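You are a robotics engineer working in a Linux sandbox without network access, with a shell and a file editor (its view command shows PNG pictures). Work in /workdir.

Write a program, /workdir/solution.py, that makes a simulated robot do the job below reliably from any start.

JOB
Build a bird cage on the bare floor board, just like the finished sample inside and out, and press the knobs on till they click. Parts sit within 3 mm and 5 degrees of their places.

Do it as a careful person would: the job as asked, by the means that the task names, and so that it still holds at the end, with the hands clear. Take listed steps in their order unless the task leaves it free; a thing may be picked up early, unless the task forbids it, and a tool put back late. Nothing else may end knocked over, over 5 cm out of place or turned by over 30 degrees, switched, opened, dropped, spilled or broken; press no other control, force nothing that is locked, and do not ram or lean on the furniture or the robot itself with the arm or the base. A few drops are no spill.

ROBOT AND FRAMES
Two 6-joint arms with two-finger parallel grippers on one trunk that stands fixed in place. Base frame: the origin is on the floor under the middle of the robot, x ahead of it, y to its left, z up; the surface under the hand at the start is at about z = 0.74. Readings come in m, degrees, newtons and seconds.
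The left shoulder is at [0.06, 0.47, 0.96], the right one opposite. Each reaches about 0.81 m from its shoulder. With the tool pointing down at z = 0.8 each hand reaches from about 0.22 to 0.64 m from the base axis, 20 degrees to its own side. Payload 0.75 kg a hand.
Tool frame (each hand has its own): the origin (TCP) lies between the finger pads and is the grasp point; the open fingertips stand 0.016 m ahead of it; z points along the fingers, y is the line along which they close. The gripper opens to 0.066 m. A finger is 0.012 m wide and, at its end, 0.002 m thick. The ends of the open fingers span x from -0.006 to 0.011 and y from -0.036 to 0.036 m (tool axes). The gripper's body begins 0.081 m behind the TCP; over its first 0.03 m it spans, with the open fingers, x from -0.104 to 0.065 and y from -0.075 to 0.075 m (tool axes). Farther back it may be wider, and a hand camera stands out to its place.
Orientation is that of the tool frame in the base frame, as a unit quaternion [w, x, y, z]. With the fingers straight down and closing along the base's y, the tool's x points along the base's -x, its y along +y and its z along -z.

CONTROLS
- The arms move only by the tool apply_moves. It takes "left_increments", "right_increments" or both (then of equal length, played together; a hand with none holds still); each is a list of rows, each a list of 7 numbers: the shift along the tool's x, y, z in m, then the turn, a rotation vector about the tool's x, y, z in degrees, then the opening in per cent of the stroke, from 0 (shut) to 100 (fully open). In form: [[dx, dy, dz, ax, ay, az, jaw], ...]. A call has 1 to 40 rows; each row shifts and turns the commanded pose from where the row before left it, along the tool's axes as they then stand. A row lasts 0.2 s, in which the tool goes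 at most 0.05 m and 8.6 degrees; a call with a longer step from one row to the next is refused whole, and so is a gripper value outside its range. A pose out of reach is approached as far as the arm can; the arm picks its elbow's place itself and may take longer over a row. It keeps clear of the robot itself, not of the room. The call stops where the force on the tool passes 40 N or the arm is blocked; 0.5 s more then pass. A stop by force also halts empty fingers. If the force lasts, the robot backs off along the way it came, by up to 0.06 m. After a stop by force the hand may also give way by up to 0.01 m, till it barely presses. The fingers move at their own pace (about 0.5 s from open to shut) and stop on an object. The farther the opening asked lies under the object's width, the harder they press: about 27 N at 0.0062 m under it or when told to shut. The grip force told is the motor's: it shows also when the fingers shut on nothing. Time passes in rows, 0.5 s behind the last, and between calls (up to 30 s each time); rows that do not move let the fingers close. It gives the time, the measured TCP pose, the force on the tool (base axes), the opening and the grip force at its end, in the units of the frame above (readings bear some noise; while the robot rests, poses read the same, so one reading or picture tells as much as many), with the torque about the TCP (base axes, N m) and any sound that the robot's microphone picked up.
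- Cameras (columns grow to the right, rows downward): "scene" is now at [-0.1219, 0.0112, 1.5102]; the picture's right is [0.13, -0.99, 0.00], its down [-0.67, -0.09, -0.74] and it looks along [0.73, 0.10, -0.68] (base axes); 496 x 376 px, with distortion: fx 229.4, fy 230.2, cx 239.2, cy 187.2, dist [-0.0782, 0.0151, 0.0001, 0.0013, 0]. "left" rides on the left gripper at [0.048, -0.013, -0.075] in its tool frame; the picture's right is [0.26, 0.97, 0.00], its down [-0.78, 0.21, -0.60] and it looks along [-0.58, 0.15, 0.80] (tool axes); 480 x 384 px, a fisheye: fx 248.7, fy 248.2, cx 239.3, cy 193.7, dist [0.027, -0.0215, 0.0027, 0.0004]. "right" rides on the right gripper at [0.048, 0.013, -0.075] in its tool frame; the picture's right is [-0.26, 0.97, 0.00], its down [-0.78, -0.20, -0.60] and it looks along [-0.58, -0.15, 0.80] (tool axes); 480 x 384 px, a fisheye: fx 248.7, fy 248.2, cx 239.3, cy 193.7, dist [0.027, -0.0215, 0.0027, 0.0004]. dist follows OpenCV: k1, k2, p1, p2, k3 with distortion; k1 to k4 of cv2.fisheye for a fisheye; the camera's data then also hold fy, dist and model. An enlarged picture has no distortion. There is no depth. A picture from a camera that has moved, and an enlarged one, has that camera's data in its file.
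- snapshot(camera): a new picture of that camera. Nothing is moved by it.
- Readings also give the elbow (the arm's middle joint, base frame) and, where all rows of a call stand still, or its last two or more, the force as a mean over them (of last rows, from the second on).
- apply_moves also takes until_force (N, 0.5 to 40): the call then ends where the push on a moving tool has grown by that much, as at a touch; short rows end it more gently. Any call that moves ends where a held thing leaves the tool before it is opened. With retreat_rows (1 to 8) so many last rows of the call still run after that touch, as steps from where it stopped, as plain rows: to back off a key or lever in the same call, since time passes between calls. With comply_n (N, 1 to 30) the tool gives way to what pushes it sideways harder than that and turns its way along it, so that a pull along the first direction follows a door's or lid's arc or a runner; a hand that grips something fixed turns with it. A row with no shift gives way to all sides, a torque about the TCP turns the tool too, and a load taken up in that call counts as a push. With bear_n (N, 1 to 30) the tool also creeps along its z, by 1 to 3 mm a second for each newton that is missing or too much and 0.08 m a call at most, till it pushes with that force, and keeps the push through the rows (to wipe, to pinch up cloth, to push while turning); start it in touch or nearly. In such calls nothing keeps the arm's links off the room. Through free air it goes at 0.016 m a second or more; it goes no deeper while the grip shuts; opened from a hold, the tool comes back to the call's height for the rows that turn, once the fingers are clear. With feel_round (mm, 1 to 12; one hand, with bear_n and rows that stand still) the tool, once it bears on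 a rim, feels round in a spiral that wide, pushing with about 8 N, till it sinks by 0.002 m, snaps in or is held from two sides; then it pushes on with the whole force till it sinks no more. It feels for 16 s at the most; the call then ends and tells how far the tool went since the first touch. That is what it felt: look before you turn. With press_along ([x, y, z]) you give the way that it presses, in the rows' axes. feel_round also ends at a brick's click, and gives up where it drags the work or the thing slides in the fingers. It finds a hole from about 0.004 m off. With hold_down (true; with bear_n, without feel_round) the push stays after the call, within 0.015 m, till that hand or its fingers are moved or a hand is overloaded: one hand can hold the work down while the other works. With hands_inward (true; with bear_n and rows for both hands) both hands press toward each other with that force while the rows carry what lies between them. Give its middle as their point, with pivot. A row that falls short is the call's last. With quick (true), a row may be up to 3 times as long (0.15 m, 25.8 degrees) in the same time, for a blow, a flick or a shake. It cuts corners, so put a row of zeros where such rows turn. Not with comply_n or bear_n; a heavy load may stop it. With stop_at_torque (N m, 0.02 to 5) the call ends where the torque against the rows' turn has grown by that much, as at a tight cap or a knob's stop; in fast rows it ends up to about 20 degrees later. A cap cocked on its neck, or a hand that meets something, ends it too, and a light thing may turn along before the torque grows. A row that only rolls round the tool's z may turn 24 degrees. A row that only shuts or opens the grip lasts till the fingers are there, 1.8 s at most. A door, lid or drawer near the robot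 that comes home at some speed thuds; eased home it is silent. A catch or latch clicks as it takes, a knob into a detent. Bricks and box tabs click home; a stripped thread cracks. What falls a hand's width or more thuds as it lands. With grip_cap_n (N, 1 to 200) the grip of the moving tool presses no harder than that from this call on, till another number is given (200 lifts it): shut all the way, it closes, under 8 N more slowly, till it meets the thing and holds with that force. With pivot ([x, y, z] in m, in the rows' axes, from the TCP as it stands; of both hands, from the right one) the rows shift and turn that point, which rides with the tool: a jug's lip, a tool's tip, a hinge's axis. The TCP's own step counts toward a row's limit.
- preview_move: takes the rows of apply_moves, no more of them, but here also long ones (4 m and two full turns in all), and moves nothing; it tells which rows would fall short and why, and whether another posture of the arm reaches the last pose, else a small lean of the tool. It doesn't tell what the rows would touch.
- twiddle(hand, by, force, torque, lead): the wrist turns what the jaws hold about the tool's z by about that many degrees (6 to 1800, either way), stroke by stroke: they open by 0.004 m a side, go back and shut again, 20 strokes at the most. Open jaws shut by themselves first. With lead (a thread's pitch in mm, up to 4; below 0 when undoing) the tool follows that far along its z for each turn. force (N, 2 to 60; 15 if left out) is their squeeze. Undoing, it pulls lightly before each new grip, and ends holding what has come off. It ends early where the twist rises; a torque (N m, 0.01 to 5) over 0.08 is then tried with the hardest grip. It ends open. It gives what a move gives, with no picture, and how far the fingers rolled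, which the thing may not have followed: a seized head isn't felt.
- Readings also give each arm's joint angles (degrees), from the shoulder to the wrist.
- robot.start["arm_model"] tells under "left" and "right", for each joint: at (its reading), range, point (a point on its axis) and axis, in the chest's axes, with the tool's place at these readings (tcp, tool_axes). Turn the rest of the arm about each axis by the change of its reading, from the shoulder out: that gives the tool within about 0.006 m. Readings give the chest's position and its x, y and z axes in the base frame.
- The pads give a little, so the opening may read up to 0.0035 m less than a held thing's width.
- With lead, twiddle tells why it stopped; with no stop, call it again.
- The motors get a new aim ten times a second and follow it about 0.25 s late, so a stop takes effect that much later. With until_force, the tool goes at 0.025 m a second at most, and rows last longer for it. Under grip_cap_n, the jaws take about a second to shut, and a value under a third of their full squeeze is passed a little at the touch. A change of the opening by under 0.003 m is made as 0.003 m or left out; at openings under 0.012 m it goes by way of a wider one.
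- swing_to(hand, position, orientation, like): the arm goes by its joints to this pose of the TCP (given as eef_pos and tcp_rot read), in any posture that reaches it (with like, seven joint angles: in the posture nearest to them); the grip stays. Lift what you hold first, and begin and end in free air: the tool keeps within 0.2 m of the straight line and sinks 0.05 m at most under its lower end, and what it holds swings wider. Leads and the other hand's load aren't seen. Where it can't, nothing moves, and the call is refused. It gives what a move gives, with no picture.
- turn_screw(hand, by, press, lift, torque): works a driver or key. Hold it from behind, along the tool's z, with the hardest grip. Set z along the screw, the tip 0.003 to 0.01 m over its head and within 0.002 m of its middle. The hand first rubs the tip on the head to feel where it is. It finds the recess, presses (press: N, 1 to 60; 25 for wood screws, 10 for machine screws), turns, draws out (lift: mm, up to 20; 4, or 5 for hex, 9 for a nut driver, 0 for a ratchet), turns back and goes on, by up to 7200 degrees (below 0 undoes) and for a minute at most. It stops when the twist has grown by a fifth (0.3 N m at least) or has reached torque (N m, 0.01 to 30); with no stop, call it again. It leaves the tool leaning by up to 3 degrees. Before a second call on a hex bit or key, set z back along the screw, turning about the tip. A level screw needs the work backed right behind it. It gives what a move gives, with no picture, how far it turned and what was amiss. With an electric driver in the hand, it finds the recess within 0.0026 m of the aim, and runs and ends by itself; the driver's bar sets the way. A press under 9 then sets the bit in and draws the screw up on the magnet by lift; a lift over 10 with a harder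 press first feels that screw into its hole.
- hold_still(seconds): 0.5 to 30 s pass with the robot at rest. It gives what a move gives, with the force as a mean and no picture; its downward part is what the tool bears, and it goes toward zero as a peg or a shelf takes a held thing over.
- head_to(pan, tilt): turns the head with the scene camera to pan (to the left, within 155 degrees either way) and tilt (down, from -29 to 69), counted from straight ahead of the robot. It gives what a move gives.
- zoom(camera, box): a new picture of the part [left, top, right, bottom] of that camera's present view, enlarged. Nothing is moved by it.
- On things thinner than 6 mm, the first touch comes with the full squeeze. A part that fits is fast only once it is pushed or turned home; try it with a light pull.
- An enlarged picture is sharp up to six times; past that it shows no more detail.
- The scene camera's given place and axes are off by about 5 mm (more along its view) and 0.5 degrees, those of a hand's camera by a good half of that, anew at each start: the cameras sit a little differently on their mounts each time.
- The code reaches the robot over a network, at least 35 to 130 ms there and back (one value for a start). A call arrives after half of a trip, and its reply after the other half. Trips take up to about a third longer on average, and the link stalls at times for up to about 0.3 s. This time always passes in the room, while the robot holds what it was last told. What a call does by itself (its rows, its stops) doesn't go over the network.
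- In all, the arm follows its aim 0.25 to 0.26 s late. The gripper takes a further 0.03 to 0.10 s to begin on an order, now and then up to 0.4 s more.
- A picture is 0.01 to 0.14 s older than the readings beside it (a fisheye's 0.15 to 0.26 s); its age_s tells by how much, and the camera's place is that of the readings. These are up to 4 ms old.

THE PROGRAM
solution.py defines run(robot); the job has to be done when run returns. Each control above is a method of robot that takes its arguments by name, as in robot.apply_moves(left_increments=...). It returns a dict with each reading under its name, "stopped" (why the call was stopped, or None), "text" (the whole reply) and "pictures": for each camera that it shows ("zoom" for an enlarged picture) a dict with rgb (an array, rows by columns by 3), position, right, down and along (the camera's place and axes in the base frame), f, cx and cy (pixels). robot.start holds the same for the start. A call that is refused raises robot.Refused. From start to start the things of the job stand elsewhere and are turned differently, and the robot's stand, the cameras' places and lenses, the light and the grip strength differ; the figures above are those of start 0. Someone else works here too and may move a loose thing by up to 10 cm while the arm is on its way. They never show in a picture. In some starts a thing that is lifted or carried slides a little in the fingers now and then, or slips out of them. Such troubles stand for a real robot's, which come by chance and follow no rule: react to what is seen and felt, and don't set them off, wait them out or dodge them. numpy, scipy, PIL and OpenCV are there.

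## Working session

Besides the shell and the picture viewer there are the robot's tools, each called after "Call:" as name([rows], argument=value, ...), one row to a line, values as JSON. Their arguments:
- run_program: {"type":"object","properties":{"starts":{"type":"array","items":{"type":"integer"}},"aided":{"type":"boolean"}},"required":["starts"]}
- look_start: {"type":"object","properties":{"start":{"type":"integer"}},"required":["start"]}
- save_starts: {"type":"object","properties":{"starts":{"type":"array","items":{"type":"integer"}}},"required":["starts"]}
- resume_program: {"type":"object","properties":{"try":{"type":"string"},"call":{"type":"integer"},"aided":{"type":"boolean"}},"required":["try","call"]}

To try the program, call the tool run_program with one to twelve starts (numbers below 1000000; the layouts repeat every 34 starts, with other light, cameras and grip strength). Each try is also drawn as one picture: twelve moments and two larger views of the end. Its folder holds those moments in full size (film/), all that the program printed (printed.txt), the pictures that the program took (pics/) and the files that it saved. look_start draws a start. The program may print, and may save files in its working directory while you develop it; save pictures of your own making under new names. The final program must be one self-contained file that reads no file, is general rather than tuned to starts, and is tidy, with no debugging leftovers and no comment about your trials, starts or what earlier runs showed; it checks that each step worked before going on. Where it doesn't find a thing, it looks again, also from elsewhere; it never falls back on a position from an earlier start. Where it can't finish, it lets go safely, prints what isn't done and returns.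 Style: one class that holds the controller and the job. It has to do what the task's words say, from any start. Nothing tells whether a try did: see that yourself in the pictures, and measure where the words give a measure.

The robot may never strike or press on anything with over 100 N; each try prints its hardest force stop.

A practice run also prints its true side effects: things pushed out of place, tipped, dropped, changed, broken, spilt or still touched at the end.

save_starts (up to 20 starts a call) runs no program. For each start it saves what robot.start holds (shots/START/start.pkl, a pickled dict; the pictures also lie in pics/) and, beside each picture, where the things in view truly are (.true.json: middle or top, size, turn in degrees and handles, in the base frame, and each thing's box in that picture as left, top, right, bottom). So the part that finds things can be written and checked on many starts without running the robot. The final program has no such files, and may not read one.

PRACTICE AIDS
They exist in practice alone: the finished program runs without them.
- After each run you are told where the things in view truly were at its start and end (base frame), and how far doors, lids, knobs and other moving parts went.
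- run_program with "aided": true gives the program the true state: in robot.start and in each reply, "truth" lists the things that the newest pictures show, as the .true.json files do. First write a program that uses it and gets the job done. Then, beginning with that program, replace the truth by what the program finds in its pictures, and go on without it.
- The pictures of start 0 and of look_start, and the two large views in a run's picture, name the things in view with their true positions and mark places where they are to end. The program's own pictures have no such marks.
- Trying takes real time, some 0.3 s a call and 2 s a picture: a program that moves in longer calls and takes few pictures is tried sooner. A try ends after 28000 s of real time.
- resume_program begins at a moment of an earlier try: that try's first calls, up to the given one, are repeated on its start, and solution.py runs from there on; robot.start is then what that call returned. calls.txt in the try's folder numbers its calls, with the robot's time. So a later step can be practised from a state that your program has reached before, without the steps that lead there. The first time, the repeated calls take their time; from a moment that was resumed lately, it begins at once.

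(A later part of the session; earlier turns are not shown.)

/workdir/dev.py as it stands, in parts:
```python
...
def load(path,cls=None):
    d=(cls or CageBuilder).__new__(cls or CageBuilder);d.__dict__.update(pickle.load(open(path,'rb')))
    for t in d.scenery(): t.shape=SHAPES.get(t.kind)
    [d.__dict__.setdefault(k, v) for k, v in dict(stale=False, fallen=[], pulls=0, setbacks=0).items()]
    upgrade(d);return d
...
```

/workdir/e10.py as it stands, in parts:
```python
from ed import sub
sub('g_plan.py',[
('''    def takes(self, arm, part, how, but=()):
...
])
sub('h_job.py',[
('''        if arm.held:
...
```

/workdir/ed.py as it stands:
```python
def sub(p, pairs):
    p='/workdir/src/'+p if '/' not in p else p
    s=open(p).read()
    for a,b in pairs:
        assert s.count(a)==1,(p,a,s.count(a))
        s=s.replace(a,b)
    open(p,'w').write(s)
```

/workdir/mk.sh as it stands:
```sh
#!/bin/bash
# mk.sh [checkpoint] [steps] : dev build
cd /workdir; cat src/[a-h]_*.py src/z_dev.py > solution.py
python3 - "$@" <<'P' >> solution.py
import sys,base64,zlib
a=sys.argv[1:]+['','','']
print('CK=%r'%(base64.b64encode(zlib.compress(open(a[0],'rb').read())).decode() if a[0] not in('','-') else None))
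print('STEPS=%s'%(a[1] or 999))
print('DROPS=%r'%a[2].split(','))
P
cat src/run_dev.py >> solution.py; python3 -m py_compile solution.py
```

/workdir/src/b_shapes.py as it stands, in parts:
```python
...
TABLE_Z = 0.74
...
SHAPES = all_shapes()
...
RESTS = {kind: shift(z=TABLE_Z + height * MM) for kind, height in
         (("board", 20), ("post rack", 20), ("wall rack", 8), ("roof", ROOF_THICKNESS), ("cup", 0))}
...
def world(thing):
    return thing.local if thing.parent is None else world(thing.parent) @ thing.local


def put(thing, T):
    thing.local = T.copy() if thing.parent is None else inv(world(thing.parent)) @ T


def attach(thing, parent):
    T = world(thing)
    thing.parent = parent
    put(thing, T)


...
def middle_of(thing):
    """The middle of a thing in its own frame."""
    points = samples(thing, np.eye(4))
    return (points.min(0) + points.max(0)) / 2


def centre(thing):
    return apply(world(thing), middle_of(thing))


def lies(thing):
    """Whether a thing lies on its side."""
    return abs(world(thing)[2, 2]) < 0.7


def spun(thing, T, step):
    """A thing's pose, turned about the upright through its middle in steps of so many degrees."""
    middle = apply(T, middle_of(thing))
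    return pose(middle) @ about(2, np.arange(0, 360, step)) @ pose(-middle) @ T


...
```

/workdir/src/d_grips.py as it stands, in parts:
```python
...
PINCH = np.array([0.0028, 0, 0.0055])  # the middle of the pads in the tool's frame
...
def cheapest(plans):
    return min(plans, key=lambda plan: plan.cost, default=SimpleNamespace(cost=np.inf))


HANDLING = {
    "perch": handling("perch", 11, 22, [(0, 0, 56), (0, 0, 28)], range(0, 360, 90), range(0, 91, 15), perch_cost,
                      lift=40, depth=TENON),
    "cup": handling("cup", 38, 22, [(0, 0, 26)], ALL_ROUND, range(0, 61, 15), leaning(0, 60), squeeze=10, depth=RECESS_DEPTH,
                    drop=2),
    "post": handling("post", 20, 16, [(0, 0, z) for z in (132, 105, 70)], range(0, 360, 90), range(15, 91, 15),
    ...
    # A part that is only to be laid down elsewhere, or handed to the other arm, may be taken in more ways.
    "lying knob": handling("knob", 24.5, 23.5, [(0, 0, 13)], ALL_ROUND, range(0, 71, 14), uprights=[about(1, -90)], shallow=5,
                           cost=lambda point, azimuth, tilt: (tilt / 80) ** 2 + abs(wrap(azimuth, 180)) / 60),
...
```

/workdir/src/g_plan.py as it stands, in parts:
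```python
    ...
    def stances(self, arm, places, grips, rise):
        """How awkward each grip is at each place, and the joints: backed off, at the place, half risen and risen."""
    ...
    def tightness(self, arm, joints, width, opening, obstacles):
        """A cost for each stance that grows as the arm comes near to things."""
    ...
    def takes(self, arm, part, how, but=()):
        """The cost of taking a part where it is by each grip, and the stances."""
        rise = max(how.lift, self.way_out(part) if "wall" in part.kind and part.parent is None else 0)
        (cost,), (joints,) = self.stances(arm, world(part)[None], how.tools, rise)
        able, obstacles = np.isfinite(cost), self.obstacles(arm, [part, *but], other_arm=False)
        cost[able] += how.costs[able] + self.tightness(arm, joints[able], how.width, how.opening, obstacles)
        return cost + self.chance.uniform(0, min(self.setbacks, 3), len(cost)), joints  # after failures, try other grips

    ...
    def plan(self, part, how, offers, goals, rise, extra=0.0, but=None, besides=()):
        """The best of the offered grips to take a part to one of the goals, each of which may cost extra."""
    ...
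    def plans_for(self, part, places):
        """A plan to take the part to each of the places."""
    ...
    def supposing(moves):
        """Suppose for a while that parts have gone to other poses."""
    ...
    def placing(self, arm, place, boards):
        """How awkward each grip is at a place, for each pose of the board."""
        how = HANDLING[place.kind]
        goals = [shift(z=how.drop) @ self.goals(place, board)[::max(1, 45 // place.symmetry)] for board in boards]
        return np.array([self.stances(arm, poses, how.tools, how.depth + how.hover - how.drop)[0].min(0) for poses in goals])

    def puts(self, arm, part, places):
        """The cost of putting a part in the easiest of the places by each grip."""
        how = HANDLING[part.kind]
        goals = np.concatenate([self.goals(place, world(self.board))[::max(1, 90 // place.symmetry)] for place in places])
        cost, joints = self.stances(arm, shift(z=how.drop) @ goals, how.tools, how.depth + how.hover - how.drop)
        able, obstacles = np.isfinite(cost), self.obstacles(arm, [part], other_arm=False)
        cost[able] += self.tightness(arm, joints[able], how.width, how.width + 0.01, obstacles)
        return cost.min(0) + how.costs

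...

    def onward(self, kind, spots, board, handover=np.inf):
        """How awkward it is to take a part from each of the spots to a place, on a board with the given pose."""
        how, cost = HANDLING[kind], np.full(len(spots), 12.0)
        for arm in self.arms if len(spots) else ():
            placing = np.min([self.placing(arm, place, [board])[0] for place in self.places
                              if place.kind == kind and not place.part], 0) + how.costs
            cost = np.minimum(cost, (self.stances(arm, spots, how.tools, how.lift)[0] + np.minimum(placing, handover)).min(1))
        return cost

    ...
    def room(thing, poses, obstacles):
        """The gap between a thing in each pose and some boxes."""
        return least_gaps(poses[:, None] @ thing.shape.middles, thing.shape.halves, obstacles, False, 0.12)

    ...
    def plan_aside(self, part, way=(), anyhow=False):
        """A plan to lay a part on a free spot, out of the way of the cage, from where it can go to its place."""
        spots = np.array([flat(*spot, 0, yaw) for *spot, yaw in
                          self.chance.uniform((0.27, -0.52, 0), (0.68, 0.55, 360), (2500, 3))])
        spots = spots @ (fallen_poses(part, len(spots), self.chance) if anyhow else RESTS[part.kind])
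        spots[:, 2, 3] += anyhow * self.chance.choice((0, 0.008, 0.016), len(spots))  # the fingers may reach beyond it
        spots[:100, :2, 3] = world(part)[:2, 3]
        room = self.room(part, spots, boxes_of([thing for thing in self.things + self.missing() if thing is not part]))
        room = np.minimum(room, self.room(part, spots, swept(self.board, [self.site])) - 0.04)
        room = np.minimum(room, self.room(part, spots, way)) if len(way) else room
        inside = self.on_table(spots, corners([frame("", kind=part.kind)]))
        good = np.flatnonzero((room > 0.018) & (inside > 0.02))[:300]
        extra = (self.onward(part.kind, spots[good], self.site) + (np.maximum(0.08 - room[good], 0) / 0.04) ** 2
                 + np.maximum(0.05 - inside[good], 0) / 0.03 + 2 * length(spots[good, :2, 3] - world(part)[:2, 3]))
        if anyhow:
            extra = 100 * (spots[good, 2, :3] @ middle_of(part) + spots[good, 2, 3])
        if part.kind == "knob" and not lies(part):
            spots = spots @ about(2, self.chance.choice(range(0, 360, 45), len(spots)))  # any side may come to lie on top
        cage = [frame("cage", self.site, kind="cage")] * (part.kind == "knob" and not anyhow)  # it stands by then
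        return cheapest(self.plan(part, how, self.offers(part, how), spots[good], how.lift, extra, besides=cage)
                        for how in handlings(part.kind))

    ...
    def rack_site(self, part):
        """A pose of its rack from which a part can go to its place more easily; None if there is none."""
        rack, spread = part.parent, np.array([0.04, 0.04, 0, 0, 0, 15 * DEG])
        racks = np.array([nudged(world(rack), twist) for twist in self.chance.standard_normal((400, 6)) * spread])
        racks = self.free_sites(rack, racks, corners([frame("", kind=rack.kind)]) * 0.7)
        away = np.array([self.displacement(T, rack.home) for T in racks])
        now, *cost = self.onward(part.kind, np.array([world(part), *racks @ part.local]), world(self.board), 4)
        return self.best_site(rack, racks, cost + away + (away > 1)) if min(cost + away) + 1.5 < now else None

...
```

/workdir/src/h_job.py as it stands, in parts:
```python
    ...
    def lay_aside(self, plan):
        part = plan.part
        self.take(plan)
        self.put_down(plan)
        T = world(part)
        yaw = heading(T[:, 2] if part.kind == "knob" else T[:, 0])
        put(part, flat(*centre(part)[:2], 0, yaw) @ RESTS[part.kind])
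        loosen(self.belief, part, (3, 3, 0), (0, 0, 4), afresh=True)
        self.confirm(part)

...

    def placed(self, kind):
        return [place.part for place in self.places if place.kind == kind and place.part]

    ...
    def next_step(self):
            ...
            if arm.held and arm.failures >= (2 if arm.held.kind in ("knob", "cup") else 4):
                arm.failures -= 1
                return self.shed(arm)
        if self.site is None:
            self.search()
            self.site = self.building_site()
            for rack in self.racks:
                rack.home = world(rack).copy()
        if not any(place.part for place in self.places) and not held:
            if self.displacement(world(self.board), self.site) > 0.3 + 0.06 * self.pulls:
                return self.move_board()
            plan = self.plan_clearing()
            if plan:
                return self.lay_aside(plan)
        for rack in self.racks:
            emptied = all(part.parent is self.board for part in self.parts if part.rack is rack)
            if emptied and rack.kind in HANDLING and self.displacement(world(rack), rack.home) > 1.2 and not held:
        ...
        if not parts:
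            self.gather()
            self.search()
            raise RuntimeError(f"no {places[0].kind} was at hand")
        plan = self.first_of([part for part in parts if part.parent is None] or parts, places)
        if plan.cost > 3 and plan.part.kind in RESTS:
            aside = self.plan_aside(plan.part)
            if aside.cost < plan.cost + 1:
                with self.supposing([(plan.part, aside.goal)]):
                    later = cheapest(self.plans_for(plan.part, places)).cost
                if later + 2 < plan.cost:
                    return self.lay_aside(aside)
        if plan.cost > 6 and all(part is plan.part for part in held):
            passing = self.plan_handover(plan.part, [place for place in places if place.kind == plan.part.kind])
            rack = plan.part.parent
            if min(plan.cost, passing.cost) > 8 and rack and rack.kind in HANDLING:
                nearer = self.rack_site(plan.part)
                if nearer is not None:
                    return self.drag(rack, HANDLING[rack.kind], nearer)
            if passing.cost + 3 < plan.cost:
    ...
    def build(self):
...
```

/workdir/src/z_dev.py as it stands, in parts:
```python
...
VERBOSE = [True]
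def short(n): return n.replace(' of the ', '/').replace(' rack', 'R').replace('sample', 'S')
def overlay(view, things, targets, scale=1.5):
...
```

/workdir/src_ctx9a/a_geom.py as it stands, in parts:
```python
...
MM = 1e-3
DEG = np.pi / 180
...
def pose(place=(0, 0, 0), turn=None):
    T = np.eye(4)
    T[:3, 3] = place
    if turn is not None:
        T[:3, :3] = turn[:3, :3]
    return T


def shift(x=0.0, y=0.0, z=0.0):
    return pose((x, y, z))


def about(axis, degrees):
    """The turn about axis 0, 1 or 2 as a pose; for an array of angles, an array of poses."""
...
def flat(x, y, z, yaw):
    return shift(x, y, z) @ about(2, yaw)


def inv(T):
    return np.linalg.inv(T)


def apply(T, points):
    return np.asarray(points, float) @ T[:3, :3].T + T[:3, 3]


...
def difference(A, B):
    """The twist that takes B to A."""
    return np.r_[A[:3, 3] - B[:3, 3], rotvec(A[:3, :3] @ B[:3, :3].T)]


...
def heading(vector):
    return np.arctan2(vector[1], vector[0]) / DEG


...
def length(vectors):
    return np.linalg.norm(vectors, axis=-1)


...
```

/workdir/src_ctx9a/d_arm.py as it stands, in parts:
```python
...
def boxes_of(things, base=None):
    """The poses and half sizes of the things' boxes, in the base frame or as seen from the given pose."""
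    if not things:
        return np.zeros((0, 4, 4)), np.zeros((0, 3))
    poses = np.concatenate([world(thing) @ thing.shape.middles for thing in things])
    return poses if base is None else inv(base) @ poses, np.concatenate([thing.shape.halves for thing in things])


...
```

```bash
cd /workdir && grep -v audit runs/037_start170/printed.txt | grep -v "^ *$" | cut -c1-170 | head -70
```

```text
== @801 t=1218 aside knob 3 left cost 3.2 tilt 14 to [335.08 390.7  750.5 ]
  [341@806] best_of scene+left knob 3 n=8 worth 0.00 at [310.54 254.72 750.5 ] 145 0.5s
  [342@806] best_of left knob 3 n=32 worth 0.00 at [310.54 254.72 750.5 ] 145 1.6s
  [343@806] best_of scene knob 3 n=32 worth 5.70 at [312.99 255.76 750.5 ] -143 0.8s
  [344@807] match scene ok knob 3:0.66/38 all 0.56 strain 0.1 moved [-0.05  0.27  0.  ] [-0.   -0.    0.13] 0.0s
  [345@809] match scene+left BAD knob 3:0.31/164 all 0.30 strain 1.0 moved [0. 0. 0.] [0. 0. 0.] 0.1s
the knob 3 isn't where it was
  [g@814] knob 3 scene 0.96@[310 255 754] 0.96@[308 254 760] 0.95@[299 250 771] 0.3s
  [g@814] knob 3 scene  0.1s
  [g@814] knob 3 scene 0.96@[309 254 753] 0.96@[297 247 773] 0.92@[292 245 777] 0.2s
  [g@817] knob 3 left+scene 0.96@[311 254 753] 0.88@[311 253 763] 0.72@[313 263 753] 0.5s
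  [g@817] knob 3 scene+left 0.97@[311 254 752] 0.88@[312 257 761] 0.85@[306 248 753] 0.4s
  [346@819] best_of scene+left knob 3 n=40 worth 153.36 at [310.1  254.11 753.91] 176 2.0s
== @819 [346] fallen knob 3 [310.1  254.11 753.91] up [-0.  0. -1.]
== @819 t=1243 pass knob 3 left cost 10.2 tilt 30 to [ 301.17  -86.64 1120.27]
  [347@823] match scene+left ok knob 3:0.64/409 all 0.63 strain 1.9 moved [ 0.12 -0.01 -0.12] [ 0.21 -0.05  0.25] 0.1s
   jaws @826 0 -> 19.3
  [348@834] match scene+left+right ok knob 3:0.62/422 board:0.60/111 perch 1/postR:0.69/23 all 0.71 strain 4.0 moved [-0.37 -0.47 -2.18] [-0.42  0.82  0.52] 0.5s
  [349@834] match scene+left+right ok knob 3:0.62/424 all 0.61 strain 2.5 moved [-0.32 -0.53 -2.39] [-0.14  2.01  0.94] 0.1s
  [350@834] match scene+left+right ok knob 3:0.66/429 board:0.61/111 perch 1/postR:0.65/23 all 0.73 strain 3.0 moved [-0.26  0.06  0.2 ] [0.03 0.08 0.08] 0.5s
  [351@834] match scene+left+right ok knob 3:0.65/423 all 0.64 strain 3.1 moved [ 1.58 -0.28  4.34] [-0.24  1.81  0.91] 0.1s
  [352@834] match scene+left+right ok knob 3:0.67/427 board:0.60/111 perch 1/postR:0.72/22 all 0.73 strain 3.0 moved [-0.27  0.07  0.21] [0.07 0.15 0.1 ] 0.5s
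  [353@834] match scene+left+right BAD knob 3:0.23/452 all 0.23 strain 2.1 moved [0. 0. 0.] [0. 0. 0.] 0.1s
  [354@834] match scene+left+right BAD knob 3:0.23/453 board:0.59/111 perch 1/postR:0.69/23 all 0.56 strain 3.9 moved [0. 0. 0.] [0. 0. 0.] 0.5s
  [355@834] match scene+left+right BAD knob 3:0.06/489 all 0.06 strain 0.3 moved [0. 0. 0.] [0. 0. 0.] 0.1s
  [356@834] match scene+left+right BAD knob 3:0.05/498 board:0.66/99 perch 1/postR:0.51/32 all 0.44 strain 3.3 moved [0. 0. 0.] [0. 0. 0.] 0.5s
   jaws @837 0 -> 18.5
the knob 3 can't be brought to its place
the knob 3 can't be brought to its place
  [g@858] knob 3 scene  0.1s
  [g@858] knob 3 scene 0.99@[ 521 -452  771] 0.99@[ 531 -458  758] 0.99@[ 541 -465  750] 0.2s
  [g@858] knob 3 scene  0.1s
  [g@861] knob 3 right+scene 1.00@[ 539 -463  753] 0.98@[ 535 -461  760] 0.83@[ 526 -455  770] 0.4s
  [g@861] knob 3 scene+right 1.00@[ 539 -463  752] 0.98@[ 540 -463  758] 0.84@[ 533 -462  773] 0.3s
  [357@863] best_of scene+right knob 3 n=40 worth 70.55 at [ 539.16 -463.91  753.1 ] -6 2.3s
== @863 [357] fallen knob 3 [ 539.16 -463.91  753.1 ] up [ 0. -0.  1.]
the knob 3 can't be brought to its place
  [g@868] knob 3 scene  0.1s
  [g@868] knob 3 scene 1.00@[ 536 -462  753] 1.00@[ 528 -456  762] 0.99@[ 518 -450  774] 0.2s
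  [g@868] knob 3 scene  0.1s
  [g@871] knob 3 right+scene 0.99@[ 538 -464  754] 0.99@[ 535 -462  757] 0.87@[ 550 -467  748] 0.4s
  [g@871] knob 3 scene+right 0.99@[ 538 -464  750] 0.98@[ 535 -463  757] 0.82@[ 552 -466  748] 0.4s
  [358@873] best_of scene+right knob 3 n=40 worth 58.48 at [ 538.72 -463.62  753.57] -1 2.2s
== @873 [358] fallen knob 3 [ 538.72 -463.62  753.57] up [-0.02 -0.01  1.  ]
the knob 3 can't be brought to its place
  [g@878] knob 3 scene  0.1s
  [g@878] knob 3 scene 0.99@[ 534 -461  753] 0.99@[ 520 -452  770] 0.99@[ 541 -466  750] 0.2s
  [g@878] knob 3 scene  0.1s
  [g@881] knob 3 right+scene 0.99@[ 538 -463  752] 0.99@[ 530 -459  763] 0.98@[ 543 -466  748] 0.4s
  [g@881] knob 3 scene+right 1.00@[ 536 -463  753] 0.99@[ 534 -461  757] 0.98@[ 547 -468  749] 0.4s
  [359@883] best_of scene+right knob 3 n=40 worth 71.53 at [ 537.55 -463.11  754.23] -5 2.3s
== @883 [359] fallen knob 3 [ 537.55 -463.11  754.23] up [ 0. -0.  1.]
the knob 3 can't be brought to its place
  [g@888] knob 3 scene  0.1s
  [g@888] knob 3 scene 1.00@[ 537 -463  750] 0.99@[ 517 -450  773] 0.99@[ 538 -465  751] 0.2s
  [g@888] knob 3 scene  0.1s
  [g@891] knob 3 right+scene 1.00@[ 532 -460  753] 0.99@[ 534 -462  757] 0.99@[ 527 -458  767] 0.4s
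  [g@891] knob 3 scene+right 1.00@[ 537 -462  751] 0.99@[ 531 -458  761] 0.98@[ 522 -453  771] 0.4s
  [360@893] best_of scene+right knob 3 n=40 worth 70.91 at [ 537.98 -463.56  753.4 ] -3 2.3s
== @893 [360] fallen knob 3 [ 537.98 -463.56  753.4 ] up [-0.01  0.    1.  ]
the knob 3 can't be brought to its place
  [g@898] knob 3 scene  0.1s
  [g@898] knob 3 scene 0.99@[ 517 -450  771] 0.99@[ 533 -462  753] 0.99@[ 530 -459  761] 0.2s
  [g@898] knob 3 scene  0.1s
  [g@901] knob 3 right+scene 1.00@[ 535 -462  755] 0.99@[ 532 -460  759] 0.96@[ 523 -453  772] 0.5s
  [g@901] knob 3 scene+right 0.99@[ 538 -463  753] 0.99@[ 544 -466  750] 0.98@[ 529 -458  768] 0.4s
  [361@903] best_of scene+right knob 3 n=40 worth 77.73 at [ 538.09 -463.77  752.99] 1 2.5s
== @903 [361] fallen knob 3 [ 538.09 -463.77  752.99] up [-0.02  0.01  1.  ]
the knob 3 can't be brought to its place
  [g@908] knob 3 scene  0.1s
```

```bash
cd /workdir && ls runs/037_start170 | grep "^ck\|^fail" | tr '\n' ' '; cat dev.py | head -40
```

```text
ck798.pkl ck810.pkl ck840.pkl ck843.pkl ck846.pkl ck853.pkl ck864.pkl ck874.pkl ck884.pkl ck894.pkl ck904.pkl ck914.pkl fail809.pkl fail843.pkl fail846.pkl fail863.pkl fail873.pkl fail883.pkl fail893.pkl fail903.pkl fail913.pkl fail923.pkl import pickle,sys,time,glob,json
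exec(''.join(open(f).read() for f in sorted(glob.glob('/workdir/src/[a-h]_*.py'))+['/workdir/src/z_dev.py']))
from lay import layout
from mont import mont
_src=open('/workdir/dev_old.py').read()
exec(_src[_src.index('def cam_T'):_src.index('def draw(')]);exec(_src[_src.index('def pics('):])
class Refused(Exception): pass
def offline(s,cls=None):
    return (cls or CageBuilder)(SimpleNamespace(start=pickle.load(open(f'/workdir/shots/{s}/start.pkl','rb')),Refused=Refused))
def load(path,cls=None):
    d=(cls or CageBuilder).__new__(cls or CageBuilder);d.__dict__.update(pickle.load(open(path,'rb')))
    for t in d.scenery(): t.shape=SHAPES.get(t.kind)
    [d.__dict__.setdefault(k, v) for k, v in dict(stale=False, fallen=[], pulls=0, setbacks=0).items()]
    upgrade(d);return d
def draw_boxes(im,view,things,scale,col=(255,255,0)):
    for T,h in zip(*boxes_of(things)):
        C=np.array(list(itertools.product(*zip(-h,h))))
        for i in range(8):
            for j in(1,2,4):
                if not i&j:
                    X=apply(T,np.linspace(C[i],C[i|j],8));k=in_picture(view,X,-200)
                    if k.all(): cv2.polylines(im,[(((pixels(view,X)+.5)*scale-.5)*16).astype(np.int32)],False,col,1,cv2.LINE_AA,4)
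    return im
def saved(run,k):
    "k-th picture from the end of a run, as lens"
    f=sorted(glob.glob(f'/workdir/runs/{run}/pics/*.png'))[k] if isinstance(k,int) else glob.glob(f'/workdir/runs/{run}/pics/{k}*.png')[0]
    l=json.load(open(f[:-3]+'json'));l['rgb']=cv2.imread(f)[...,::-1].copy();return l
def topview(d,extra=(),size=420,text=''):
    im=np.full((size*7//13,size,3),255,np.uint8);k=size/1.3
    P=lambda X:np.c_[(0.65-X[:,1])*k,(0.9-X[:,0])*k].astype(np.int32)
    for t,T,c in [(t,world(t),(0,0,200) if t.kind=='knob' else (0,0,0)) for t in d.things]+[(t,T,(0,160,0)) for t,T in extra]:
        for M,h in zip(t.shape.middles,t.shape.halves): cv2.polylines(im,[cv2.convexHull(P(apply(T@M,CUBE*h)))],True,c,1)
        if t.kind=='board': cv2.circle(im,tuple(map(int,P(apply(T,[(0.052,0,0)]))[0])),6,c,1)
    cv2.polylines(im,[P(np.array([(d.edge(y),y,0) for y in(-.65,.65)]))],False,(200,0,0),1)
    cv2.putText(im,text,(3,12),0,.45,(0,0,0))
    return im
DROPS=[]
def pic_of(run,n):
    "lens of the picture taken by call n"
    calls=[l.split() for l in open(f'/workdir/runs/{run}/calls.txt')]
```

```bash
cd /workdir && cat > t_up.py <<'P'
from dev import *
np.set_printoptions(precision=2,suppress=True,linewidth=200)
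d=load('runs/037_start170/ck840.pkl'); arm=[a for a in d.arms if a.held][0]; k=arm.held
how=HANDLING['knob']
g=inv(k.local); print(arm.name,'pinch in knob',apply(g,PINCH)/MM,'z',g[:3,2],'y',g[:3,1],'x',g[:3,0])
offs=np.array([difference(g,T) for T in how.tools]); j=length(offs*(1,1,1,.03,.03,.03)).argmin(); print('nearest',offs[j,:3]/MM,offs[j,3:]/DEG,how.costs[j],apply(how.tools[j],PINCH)/MM, how.tools[j][:3,2])
place=[p for p in d.places if not p.part][0]
goals=d.goals(place,world(d.board)); print(len(goals))
c,J=d.stances(arm,goals,g[None],how.depth+how.hover); print(c.ravel())
able=np.isfinite(c); obst=boxes_of([t for t in d.things if t is not k]); print(d.tightness(arm,J[able],how.width,how.width+.01,obst))
for a in d.arms: print(a.name,np.sort(d.puts(a,k,[place]))[:10])
d=load('runs/037_start170/ck864.pkl'); k=[p for p in d.parts if p.name=='knob 3'][0]
if k in d.things:
  for name in ('knob','lying knob','upturned knob'):
    for a in d.arms: print(name,a.name,np.sort(d.takes(a,k,HANDLING[name])[0])[:6])
P
python3 t_up.py
```

```text
right pinch in knob [-1.07  0.   15.89] z [ 0.18  0.   -0.98] y [-0.  1. -0.] x [-0.98  0.   -0.18]
nearest [-0.24  0.   -2.02] [ 0.   -0.38  0.  ] 0.19140625 [-0.87  0.   17.92] [ 0.17  0.   -0.98]
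24
[inf inf inf inf inf inf inf inf inf inf inf inf inf inf inf inf inf inf inf inf inf inf inf inf]
[]
left [0.5  0.5  0.5  0.5  0.54 0.54 0.54 0.54 0.56 0.56]
right [inf inf inf inf inf inf inf inf inf inf]
```

```bash
cd /workdir && cat > t_up.py <<'P'
from dev import *
np.set_printoptions(precision=2,suppress=True,linewidth=200)
d=load('runs/037_start170/ck864.pkl'); k=[p for p in d.parts if p.name=='knob 3'][0]
d.things.append(k)
for T in (world(k).copy(), pose((0.310,0.254,0.767))@about(1,180)):
  put(k,T); d.setbacks=0
  print(centre(k), world(k)[2,:3])
  for name in ('knob','lying knob','upturned knob'):
    for a in d.arms:
        c=d.takes(a,k,HANDLING[name])[0]; o=np.argsort(c)[:6]; print(name,a.name,np.isfinite(c).sum(),c[o], np.arccos(-(world(k)@HANDLING[name].tools[o])[:,2,2])/DEG)
  for i in range(3):
    p=d.plan_aside(k); print('aside',p.cost, *( (p.arm.name,p.goal[:3,3]) if np.isfinite(p.cost) else ()))
P
python3 t_up.py
```

```text
[ 0.54 -0.46  0.75] [ 0. -0.  1.]
knob left 0 [inf inf inf inf inf inf] [ 0.05 10.   10.   20.   20.   30.  ]
knob right 33 [0.46 0.52 0.53 0.55 0.55 0.59] [ 0.05 10.   10.    0.05  0.05 10.05]
lying knob left 0 [inf inf inf inf inf inf] [ 90. 104. 104. 118. 118. 132.]
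lying knob right 4 [1.47 2.3  4.33 4.42  inf  inf] [ 20.    48.    34.    34.   125.43 135.92]
upturned knob left 0 [inf inf inf inf inf inf] [120. 120. 135. 135. 150. 150.]
upturned knob right 0 [inf inf inf inf inf inf] [120. 120. 135. 135. 150. 150.]
aside 5.071048850417695 right [ 0.54 -0.46  0.75]
aside 4.9995285033629555 right [ 0.54 -0.46  0.75]
aside 4.9786828132719005 right [ 0.54 -0.46  0.75]
[0.31 0.25 0.75] [-0.  0. -1.]
knob left 1 [3.4 inf inf inf inf inf] [ 60. 180. 170. 170. 160. 150.]
knob right 0 [inf inf inf inf inf inf] [180. 170. 170. 160. 160. 150.]
lying knob left 0 [inf inf inf inf inf inf] [90. 76. 76. 62. 62. 48.]
lying knob right 0 [inf inf inf inf inf inf] [90. 76. 76. 62. 62. 48.]
upturned knob left 14 [0.24 0.41 0.65 0.69 0.77 0.86] [15. 30. 30. 15. 30. 45.]
upturned knob right 0 [inf inf inf inf inf inf] [60. 60. 45. 45. 30. 30.]
aside 4.402646578656356 left [0.34 0.39 0.75]
aside 4.758789956016656 left [0.4  0.54 0.75]
aside 4.538239051403597 left [0.32 0.53 0.75]
```

```bash
cd /workdir && cat > t_up.py <<'P'
from dev import *
np.set_printoptions(precision=2,suppress=True,linewidth=200)
d=load('runs/037_start170/ck864.pkl'); k=[p for p in d.parts if p.name=='knob 3'][0]
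d.things.append(k); d.setbacks=0
how=HANDLING['knob']; place=[p for p in d.places if not p.part][0]
goals=d.goals(place,world(d.board))
for arm in d.arms:
    c,J=d.stances(arm,goals,how.tools,how.depth+how.hover); able=np.isfinite(c)
    t=np.full(c.shape,np.inf); t[able]=d.tightness(arm,J[able],how.width,how.width+.01,boxes_of([x for x in d.things if x is not k]))
    tilt=np.rint(np.arccos(-how.tools[:,2,2])/DEG)
    print(arm.name,[(int(a),round(c[:,tilt==a].min(),1),round((c+t)[:,tilt==a].min(),1)) for a in np.unique(tilt)])
    print('placing',np.sort(d.placing(arm,place,[d.site])[0])[:5])
p=d.plan_aside(k); print(p.cost,p.goal[:3,3])
for spin in range(0,360,45):
    with d.supposing([(k,p.goal@about(2,spin))]): print(spin, world(k)[2,:3], cheapest(d.plans_for(k,[place])).cost)
P
python3 t_up.py; grep -n "def centre" -A4 src/*.py;  grep -n "def middle_of" -A4 src/*.py
```

```text
left [(0, np.float64(0.0), np.float64(0.3)), (10, np.float64(0.0), np.float64(0.3)), (20, np.float64(0.0), np.float64(0.5)), (30, np.float64(0.0), np.float64(0.6)), (40, np.float64(0.2), np.float64(0.8)), (50, np.float64(0.2), np.float64(0.9)), (60, np.float64(0.3), np.float64(0.9)), (70, np.float64(0.3), np.float64(1.1)), (80, np.float64(0.4), np.float64(1.3)), (90, np.float64(0.5), np.float64(2.0)), (100, np.float64(0.6), np.float64(3.7)), (110, np.float64(0.8), np.float64(inf)), (120, np.float64(1.1), np.float64(inf))]
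placing [0. 0. 0. 0. 0.]
right [(0, np.float64(inf), np.float64(inf)), (10, np.float64(inf), np.float64(inf)), (20, np.float64(inf), np.float64(inf)), (30, np.float64(inf), np.float64(inf)), (40, np.float64(inf), np.float64(inf)), (50, np.float64(inf), np.float64(inf)), (60, np.float64(2.8), np.float64(inf)), (70, np.float64(1.5), np.float64(inf)), (80, np.float64(1.8), np.float64(inf)), (90, np.float64(1.6), np.float64(inf)), (100, np.float64(2.2), np.float64(inf)), (110, np.float64(inf), np.float64(inf)), (120, np.float64(inf), np.float64(inf))]
placing [1.67 1.67 1.67 1.67 1.73]
4.997294542478082 [ 0.54 -0.46  0.75]
0 [ 0. -1.  0.] inf
45 [-0.71 -0.71  0.  ] inf
90 [-1. -0.  0.] inf
135 [-0.71  0.71  0.  ] inf
180 [-0.  1.  0.] inf
225 [0.71 0.71 0.  ] inf
270 [1. 0. 0.] inf
315 [ 0.71 -0.71  0.  ] inf
src/b_shapes.py:219:def centre(thing):
src/b_shapes.py-220-    return apply(world(thing), middle_of(thing))
src/b_shapes.py-221-
src/b_shapes.py-222-
src/b_shapes.py-223-def lies(thing):
src/b_shapes.py:213:def middle_of(thing):
src/b_shapes.py-214-    """The middle of a thing in its own frame."""
src/b_shapes.py-215-    points = samples(thing, np.eye(4))
src/b_shapes.py-216-    return (points.min(0) + points.max(0)) / 2
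src/b_shapes.py-217-
```

```bash
cd /workdir && python3 - <<'P'
from ed import sub
sub('g_plan.py',[('''    def onward(self, kind, spots, board, handover=np.inf):
        """How awkward it is to take a part from each of the spots to a place, on a board with the given pose."""
        how, cost = HANDLING[kind], np.full(len(spots), 12.0)
        for arm in self.arms if len(spots) else ():
            placing = np.min([self.placing(arm, place, [board])[0] for place in self.places
                              if place.kind == kind and not place.part], 0) + how.costs
''','''    def onward(self, part, spots, handover=np.inf):
        """How awkward it is to take a part from each of the spots to a place; the bare board counts as at its site."""
        how, cost = HANDLING[part.kind], np.full(len(spots), 12.0)
        places = [place for place in self.places if place.kind == part.kind and not place.part]
        for arm in self.arms if len(spots) else ():
            placing = (self.puts(arm, part, places) if self.begun()
                       else np.min([self.placing(arm, place, [self.site])[0] for place in places], 0) + how.costs)
'''),
("self.onward(part.kind, spots[good], self.site)","self.onward(part, spots[good])"),
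("self.onward(part.kind, np.array([world(part), *racks @ part.local]), world(self.board), 4)","self.onward(part, np.array([world(part), *racks @ part.local]), 4)"),
("[::max(1, 90 // place.symmetry)] for place in places])","[::max(1, 45 // place.symmetry)] for place in places])"),
])
sub('h_job.py',[('''        T = world(part)
        yaw = heading(T[:, 2] if part.kind == "knob" else T[:, 0])
        put(part, flat(*centre(part)[:2], 0, yaw) @ RESTS[part.kind])
''','''        put(part, at_rest(part, world(part)))
'''),
("with self.supposing([(plan.part, aside.goal)]):","with self.supposing([(plan.part, at_rest(plan.part, aside.goal))]):"),
("if not any(place.part for place in self.places) and not held:","if not self.begun() and not held:"),
('''    def placed(self, kind):
''','''    def begun(self):
        return any(place.part for place in self.places)

    def placed(self, kind):
'''),
])
sub('b_shapes.py',[('''def spun(thing, T, step):
''','''def at_rest(part, T):
    """The pose in which a part usually rests on the table that is most like this one."""
    return flat(*apply(T, middle_of(part))[:2], 0, heading(T[:, 2 if part.kind == "knob" else 0])) @ RESTS[part.kind]


def spun(thing, T, step):
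''')])
P
grep -n "centre(" src/[a-h]*.py | cut -c1-140; cat t_sim.py
```

```text
src/b_shapes.py:219:def centre(thing):
"kinematic stand-in for the robot: tests planning on all layouts"
from dev import *
import multiprocessing as mp, traceback, contextlib
EDGE={s:0.25 for s in range(34)}
class Sim(CageBuilder):
    rows=0
    def start(self,s):
        T=truth_things(s)
        for lead in [t for t in self.kit if t.parent is None]:
            n=lead.name
            if n=='sample': put(lead,flat(.82,world(T['board'])[1,3]+.03,.76,-102))
            else: put(lead,world(T[f'knob{int(n[-1])-1}' if n.startswith('knob') else n]))
        self.things+=self.kit
        st=self.robot.start['pictures']['scene'];self.head=self.new_camera('scene',st)
        self.edge=np.poly1d([0,json.load(open('edges.json'))[str(s)]])
        for a in self.arms: self.set(a,self.parking(a));a.adrift=False;a.visited=[0]*4
    def set(self,a,j):
        a.joints=np.array(j,float)
        for seat,link,axis,angle in zip(a.seats,LINKS,JOINT_AXES,a.joints): seat.local=link@about(axis,angle)
    def drive(self,a,path,force=None,touching=False):
        self.clicks+=bool(np.any(force));self.rows+=len(path)+3;self.set(a,path[-1]);return False
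    def swing(self,a,j): self.set(a,j)
    def set_jaws(self,a,width,squeeze=None):
        self.rows+=6;a.jaw=100*width/STROKE;a.width=width if width>0 else self.expect
        for f,side in zip(a.fingers,(1,-1)): f.local=shift(0,side*a.width/2)
    def reach(self,plan): self.expect=plan.how.width;super().reach(plan)
    def review(self): pass
    def look_round(self): pass
    def lose(self,p): pass
    def forget(self,k):
        B=boxes_of([t for t in self.things if t is not k and t.kind in('board','wall rack')]);T=world(k)
        c=np.array([shift(x,y)@T for x in np.arange(-.2,.2,.004) for y in np.arange(-.2,.2,.004)])
        c=c[(self.room(k,c,B)>0)&(c[:,0,3]>self.edge(0)+.01)];put(k,c[length(c[:,:3,3]-T[:3,3]).argmin()]);self.log.append('shoved')
    def search(self): pass
    def gather(self): pass
    def views_of(self,*a,**k): return []
    def best_of(self,*a,**k): return 1
    def leaning_post(self):
        for a in self.arms: self.park(a)
    def confirm(self,*a,**k): pass
    def sight(self,*a,**k): pass
    last={'left_force':0,'right_force':0}
    def inspect(self,*a,**k): pass
    def take(self,plan):
        self.log.append(f'{short(plan.part.name).split("/")[0].replace(" wall","").replace(" ","")}{plan.arm.name[0].upper()}{plan.cost:.1f}');super().take(plan)
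    def lay_aside(self,plan): self.log.append('>');super().lay_aside(plan)
    def hand_over(self,plan): self.log.append('~');super().hand_over(plan)
    def pull(self,plan): self.log.append(f'{"P" if plan.how.opening>plan.how.width else "H"}{plan.part.kind[0]}{plan.arm.name[0].upper()}{plan.cost:.1f}');super().pull(plan)
    def go_to_see(self,*a,**k):
        r=super().go_to_see(*a,**k)
        if not r: self.log.append('noview')
        return r
    def recover(self,*a,**k):
        self.fails+=1
        if self.fails>7: raise KeyboardInterrupt
        super().recover(*a,**k)
def study(s):
    d=offline(s,Sim);d.start(s);d.log=[];d.chance=np.random.default_rng(int(__import__('os').environ.get('SEED',0)));d.fails=0;t=time.time();out=io.StringIO()
    try:
        with contextlib.redirect_stdout(out): d.build()
    except KeyboardInterrupt: pass
    except Exception: d.log.append(traceback.format_exc())
    B=world(d.board);d.robot=None;pickle.dump(d.__dict__,open(f'v/sim{s}.pkl','wb'))
    tr=[l for l in out.getvalue().splitlines() if not l.startswith(' ')]
    return f'{s:2d} {sum(p.part is not None for p in d.places)} ({B[0,3]:.2f},{B[1,3]:.2f},{heading(B[:,0]):.0f}) {time.time()-t:.0f}s '+' '.join(d.log).replace('knob','k').replace('post','p').replace('short','s').replace('noview','nv')[:330]+' | '+'; '.join(dict.fromkeys(tr))
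if __name__=='__main__':
    S=[int(a) for a in sys.argv[1:]] or range(34)
    with mp.Pool(2) as p:
        for l in p.imap(study,S): print(l,flush=True)
```

```bash
cd /workdir && python3 - <<'P'
from ed import sub
sub('b_shapes.py',[('''def centre(thing):
    return apply(world(thing), middle_of(thing))


''','')])
sub('z_dev.py',[('''def short(n):''','''def centre(thing): return apply(world(thing), middle_of(thing))
def short(n):''')])
P
cat > t_last.py <<'P'
"the last knob lies anywhere, any way: does the planning get it on?"
from t_sim import *
import os
class S2(Sim):
    def lose(self,p): attach(p,None)
    def shed(self,arm): self.log.append('SHED');super().shed(arm)
def study(n):
    r=np.random.default_rng(n); s=int(r.choice(LAY))
    d=load(f'v/sim{s}.pkl',S2); d.robot=SimpleNamespace(Refused=Refused)
    for t in d.kit+d.places: t.shape=SHAPES.get(t.kind)
    place=[p for p in d.places if p.kind=='knob'][r.integers(4)]; k=place.part; place.part=None; place.fast=False; place.tries=0; attach(k,None)
    stance=n%3
    while True:
        T=flat(r.uniform(.27,.6),r.uniform(-.5,.5),0,r.uniform(0,360))@[RESTS['knob'],shift(z=TABLE_Z),shift(z=TABLE_Z+.027)@about(1,180)][stance]
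        if d.room(k,T[None],boxes_of([t for t in d.things if t is not k]))[0]>.02: break
    put(k,T); d.log=[];d.fails=0;d.setbacks=0;t=time.time();out=io.StringIO()
    try:
        with contextlib.redirect_stdout(out): d.build()
    except KeyboardInterrupt: pass
    except Exception: d.log.append(traceback.format_exc())
    tr=[l for l in out.getvalue().splitlines() if not l.startswith(' ')]
    return f'{n:2d} L{s} {"lies stands upturned".split()[stance]} {T[:2,3]} -> {world(place)[:2,3]} {"OK" if place.part else "FAIL"} {time.time()-t:.0f}s '+' '.join(d.log).replace('knob','k')[:200]+' | '+'; '.join(dict.fromkeys(tr))[:100]
LAY=range(17)
if __name__=='__main__':
    S=[int(a) for a in sys.argv[1:]] or range(60)
    with mp.Pool(2) as p:
        for l in p.imap(study,S): print(l,flush=True)
P
time python3 t_last.py 2>&1 | cut -c1-220
```

```text
 0 L14 lies [0.5  0.05] -> [0.32 0.12] FAIL 12s  | the knob 1 can't be brought to its place
 1 L8 stands [ 0.58 -0.36] -> [0.32 0.12] OK 1s k3R1.6 | The cage is built.
 2 L14 upturned [0.47 0.23] -> [0.45 0.09] OK 2s > k3L5.1 k3L3.0 | The cage is built.
 3 L13 lies [0.36 0.31] -> [ 0.45 -0.03] OK 4s > k4L3.0 k4L3.7 | The cage is built.
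 4 L12 stands [0.44 0.48] -> [ 0.31 -0.11] OK 1s k2L1.4 | The cage is built.
 5 L11 upturned [0.54 0.02] -> [0.45 0.14] FAIL 10s  | the knob 1 can't be brought to its place
 6 L7 lies [0.6  0.14] -> [0.31 0.03] FAIL 11s  | the knob 3 can't be brought to its place
 7 L16 stands [0.37 0.37] -> [ 0.42 -0.12] OK 1s k2L2.6 | The cage is built.
 8 L12 upturned [ 0.6  -0.18] -> [0.49 0.06] OK 1s > k1R6.3 k1R2.8 | The cage is built.
 9 L7 lies [ 0.59 -0.48] -> [0.53 0.03] OK 0s k4R2.7 | The cage is built.
10 L13 stands [0.34 0.33] -> [ 0.31 -0.03] OK 1s k3L0.9 | The cage is built.
11 L2 upturned [0.43 0.1 ] -> [ 0.51 -0.18] OK 2s ~ k2L4.3 k2R0.0 k2R0.3 | The cage is built.
12 L10 lies [ 0.58 -0.32] -> [0.46 0.2 ] OK 3s ~ k1R5.2 k1L0.0 k1L0.2 | The cage is built.
13 L15 stands [0.3  0.45] -> [0.49 0.11] OK 0s k1L1.0 | The cage is built.
14 L2 upturned [0.39 0.2 ] -> [ 0.37 -0.18] OK 2s > k3L5.3 k3L2.7 | The cage is built.
15 L15 lies [ 0.53 -0.16] -> [ 0.44 -0.1 ] OK 2s k3R3.8 | The cage is built.
16 L9 stands [ 0.41 -0.41] -> [ 0.35 -0.07] OK 1s k4R0.7 | The cage is built.
17 L12 upturned [ 0.33 -0.34] -> [ 0.31 -0.11] OK 2s > k2R6.2 k2R2.5 | The cage is built.
18 L15 lies [ 0.5  -0.23] -> [ 0.31 -0.06] OK 1s k4R2.9 | The cage is built.
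19 L10 stands [ 0.58 -0.23] -> [0.46 0.2 ] FAIL 19s  | the knob 1 can't be brought to its place
20 L15 upturned [ 0.41 -0.43] -> [ 0.31 -0.06] OK 2s > k4R4.6 k4R2.4 | The cage is built.
21 L5 lies [0.49 0.47] -> [ 0.27 -0.11] OK 2s k3L3.1 | The cage is built.
22 L13 stands [ 0.34 -0.41] -> [0.45 0.18] FAIL 20s  | the knob 1 can't be brought to its place
23 L0 upturned [ 0.48 -0.37] -> [ 0.4  -0.05] OK 3s > k4R4.4 k4R2.6 | The cage is built.
24 L6 lies [0.29 0.25] -> [0.41 0.15] OK 1s k1L3.0 | The cage is built.
25 L8 stands [ 0.53 -0.38] -> [ 0.4  -0.12] OK 1s k4R0.7 | The cage is built.
26 L14 upturned [0.54 0.05] -> [0.45 0.09] OK 2s > k3L6.6 k3L2.5 | The cage is built.
27 L0 lies [0.56 0.29] -> [ 0.4  -0.05] OK 4s ~ k4L5.1 k4R0.0 k4R0.3 | The cage is built.
28 L11 stands [0.56 0.27] -> [0.45 0.14] OK 1s k1L0.7 | The cage is built.
29 L15 upturned [ 0.31 -0.48] -> [0.36 0.15] OK 2s > k2R5.6 k2R2.6 | The cage is built.
30 L1 lies [ 0.42 -0.4 ] -> [0.26 0.04] OK 2s k3R3.2 | The cage is built.
31 L9 stands [0.29 0.17] -> [ 0.56 -0.01] OK 0s k2L2.5 | The cage is built.
32 L14 upturned [ 0.46 -0.12] -> [ 0.4  -0.12] OK 2s > k2R6.5 k2R2.5 | The cage is built.
33 L14 lies [ 0.46 -0.13] -> [0.45 0.09] OK 1s k3R2.8 | The cage is built.
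34 L1 stands [ 0.56 -0.26] -> [0.26 0.04] OK 1s k3R0.7 | The cage is built.
35 L1 upturned [0.42 0.44] -> [ 0.47 -0.02] OK 2s > k2L5.0 k2L2.7 | The cage is built.
36 L6 lies [ 0.55 -0.26] -> [ 0.56 -0.  ] OK 2s > k4R2.7 k4R2.7 | The cage is built.
37 L2 stands [ 0.49 -0.43] -> [0.37 0.03] OK 0s k4R1.2 | The cage is built.
38 L4 upturned [0.35 0.22] -> [0.31 0.14] OK 2s > k1L5.6 k1L2.6 | The cage is built.
39 L16 lies [ 0.45 -0.38] -> [ 0.42 -0.12] OK 1s k2R2.6 | The cage is built.
40 L9 stands [ 0.31 -0.39] -> [ 0.35 -0.07] OK 1s k4R0.8 | The cage is built.
41 L11 upturned [ 0.52 -0.37] -> [0.45 0.14] OK 3s > k1R5.1 k1R3.6 | The cage is built.
42 L1 lies [0.3  0.49] -> [0.29 0.17] OK 1s k4L2.6 | The cage is built.
43 L8 stands [ 0.46 -0.28] -> [0.32 0.12] OK 1s k3R1.6 | The cage is built.
44 L11 upturned [0.32 0.36] -> [0.32 0.17] OK 2s > k4L5.6 k4L2.6 | The cage is built.
45 L15 lies [0.44 0.28] -> [ 0.44 -0.1 ] OK 3s ~ k3L5.0 k3R0.0 k3R0.3 | The cage is built.
46 L8 stands [ 0.3  -0.23] -> [ 0.27 -0.09] OK 1s k2R0.7 | The cage is built.
47 L1 upturned [ 0.52 -0.03] -> [0.5  0.11] OK 3s > k1R16.6 k1R5.0 | The cage is built.
48 L2 lies [0.5  0.37] -> [0.51 0.03] OK 0s k1L2.6 | The cage is built.
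49 L0 stands [ 0.47 -0.11] -> [ 0.27 -0.01] OK 1s k3R0.9 | The cage is built.
50 L13 upturned [0.55 0.05] -> [ 0.31 -0.03] FAIL 12s  | the knob 3 can't be brought to its place
51 L6 lies [ 0.52 -0.27] -> [ 0.47 -0.1 ] OK 0s k2R2.5 | The cage is built.
52 L16 stands [0.45 0.47] -> [ 0.42 -0.12] OK 1s k2L2.0 | The cage is built.
53 L12 upturned [ 0.51 -0.17] -> [ 0.44 -0.15] OK 2s > k4R6.4 k4R2.6 | The cage is built.
54 L5 lies [ 0.45 -0.41] -> [ 0.4  -0.15] OK 1s k4R2.9 | The cage is built.
55 L16 stands [ 0.56 -0.28] -> [0.47 0.09] OK 0s k4R2.0 | The cage is built.
56 L6 upturned [0.28 0.48] -> [0.32 0.05] OK 2s > k3L6.4 k3L2.4 | The cage is built.
57 L1 lies [ 0.52 -0.22] -> [0.5  0.11] OK 2s k1R3.7 | The cage is built.
58 L8 stands [ 0.56 -0.26] -> [0.45 0.09] OK 0s k1R1.8 | The cage is built.
59 L13 upturned [ 0.54 -0.38] -> [0.31 0.18] OK 2s > k2R4.8 k2R2.6 | The cage is built.
real	1m22.754s
user	2m34.962s
sys	0m5.280s
```

```bash
cd /workdir && python3 - <<'P'
from ed import sub
sub('h_job.py',[('''                if later + 2 < plan.cost:
''','''                if later + 2 < plan.cost or (plan.cost > 12 and plan.part.kind == "knob" and not lies(plan.part)):
'''),
])
P
python3 t_last.py 11 19 22 $(seq 60 110) 2>&1 | cut -c1-160 | grep -v "OK [0-4]s" ; ./mk.sh runs/036_start170/ck798.pkl 30
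```

```text
19 L10 stands [ 0.58 -0.23] -> [0.46 0.2 ] OK 10s > k1R17.4 ~ k1R8.8 k1L0.0 k1L2.1 | the knob 1 can't be brought to its place; The cage is built.
22 L13 stands [ 0.34 -0.41] -> [0.45 0.18] OK 5s > k1R15.1 ~ k1R5.0 k1L0.0 k1L0.3 | The cage is built.
65 L2 upturned [0.58 0.09] -> [ 0.51 -0.18] OK 5s > k2L16.6 ~ k2L5.0 k2R0.0 k2R0.3 | The cage is built.
67 L13 stands [ 0.39 -0.41] -> [0.45 0.18] OK 6s > k1R15.0 ~ k1R5.0 k1L0.0 k1L0.3 | The cage is built.
73 L13 stands [ 0.34 -0.47] -> [0.45 0.18] OK 5s > k1R15.1 ~ k1R5.0 k1L0.0 k1L0.3 | The cage is built.
76 L9 stands [0.6  0.18] -> [ 0.56 -0.01] FAIL 8s  | the knob 2 can't be brought to its place
78 L12 lies [0.56 0.03] -> [0.49 0.06] FAIL 9s  | the knob 1 can't be brought to its place
88 L8 stands [0.5  0.19] -> [ 0.4  -0.12] FAIL 14s  | the knob 4 can't be brought to its place
91 L12 stands [ 0.56 -0.1 ] -> [0.49 0.06] FAIL 9s  | the knob 1 can't be brought to its place
96 L14 lies [0.53 0.05] -> [0.32 0.12] FAIL 12s  | the knob 1 can't be brought to its place
107 L1 upturned [ 0.43 -0.42] -> [0.5  0.11] OK 5s > k1R15.4 ~ k1R5.0 k1L0.0 k1L0.4 | The cage is built.
```

Call:
resume_program(try="036_start170", call=798)

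```text
start 170: the program ran to its end; ended at 1366 s after 84 calls; force stops 0; side effects: none; picture: runs/038_start170/film.png
truly, at the start (base frame, m): cage floor board middle [0.523, 0.126, 0.75], turned 91.0 degrees; cage post middle [0.352, -0.177, 0.84], turned -89.0 degrees; cage post middle [0.353, -0.227, 0.84], turned -89.0 degrees; cage post middle [0.354, -0.277, 0.84], turned -89.0 degrees; cage post middle [0.355, -0.327, 0.84], turned -89.0 degrees; short cage wall middle [0.458, 0.393, 0.822], turned -68.0 degrees; short cage wall middle [0.523, 0.42, 0.822], turned -68.0 degrees; cage door wall middle [0.587, 0.446, 0.822], turned -68.0 degrees; long cage wall middle [0.652, 0.472, 0.822], turned -68.0 degrees; bird perch middle [0.351, -0.127, 0.788], turned -89.0 degrees; seed cup middle [0.439, -0.093, 0.756], turned -95.0 degrees; cage roof middle [0.523, -0.326, 0.76], turned 77.0 degrees; corner knob middle [0.281, 0.193, 0.75], turned -108.0 degrees; corner knob middle [0.262, -0.024, 0.75], turned -94.0 degrees; corner knob middle [0.373, 0.426, 0.75], turned 6.0 degrees; corner knob middle [0.289, -0.181, 0.75], turned -85.0 degrees
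truly, at the end (base frame, m): cage floor board middle [0.408, 0.073, 0.75], turned 89.0 degrees; cage post middle [0.468, 0.181, 0.84], turned -1.0 degrees; cage post middle [0.466, -0.035, 0.84], turned 89.0 degrees; cage post middle [0.332, 0.182, 0.84], turned 88.0 degrees; cage post middle [0.329, -0.035, 0.841], turned -1.0 degrees; short cage wall middle [0.397, -0.035, 0.834], turned 179.0 degrees; short cage wall middle [0.4, 0.181, 0.834], turned 0.0 degrees; cage door wall middle [0.467, 0.073, 0.834], turned -91.0 degrees; long cage wall middle [0.331, 0.073, 0.834], turned -91.0 degrees; bird perch middle [0.398, 0.028, 0.788], turned -90.0 degrees; seed cup middle [0.4, 0.126, 0.762], turned 11.0 degrees; cage roof middle [0.399, 0.073, 0.931], turned 89.0 degrees; corner knob middle [0.468, 0.181, 0.932], turned -128.0 degrees; corner knob middle [0.332, 0.182, 0.932], turned -149.0 degrees; corner knob middle [0.329, -0.035, 0.932], turned -162.0 degrees; corner knob middle [0.466, -0.035, 0.932], turned -102.0 degrees
stR:0.69/26 all 0.70 strain 2.4 moved [0.02 0.21 0.09] [-0.16  0.09  0.11] 0.5s
   plug off -6.8 [-1.28  0.12  9.19] [-0.    0.07 -0.  ] tool [-0.13  0.94  0.2 ]
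  [361@867] match scene+left+right ok knob 3:0.92/282 board:0.48/47 perch 1/postR:0.66/65 all 0.65 strain 5.1 moved [0.03 0.22 2.26] [-0.7   0.1  -0.03] 0.6s
   audit board 0.76 2495
   audit post rack 0.92 399
   audit wall rack 0.79 412
== @870 press knob 3
  [362@875] match scene+left ok knob 3:0.96/130 board:0.54/140 perch 1/postR:0.68/25 all 0.76 strain 3.3 moved [-0.2   0.05 -0.02] [0.32 0.1  0.03] 0.3s
  TEXT 878 heard: snap
   press 22 [ 1.49 -1.28 -0.73] [4.7, -3.8, 18.8]
The cage is built.
END 15 clicked 4 fails 3 cpu 25
```

```bash
cd /workdir && ./mk.sh runs/036_start170/ck878.pkl 30
```

```text
(no output)
```

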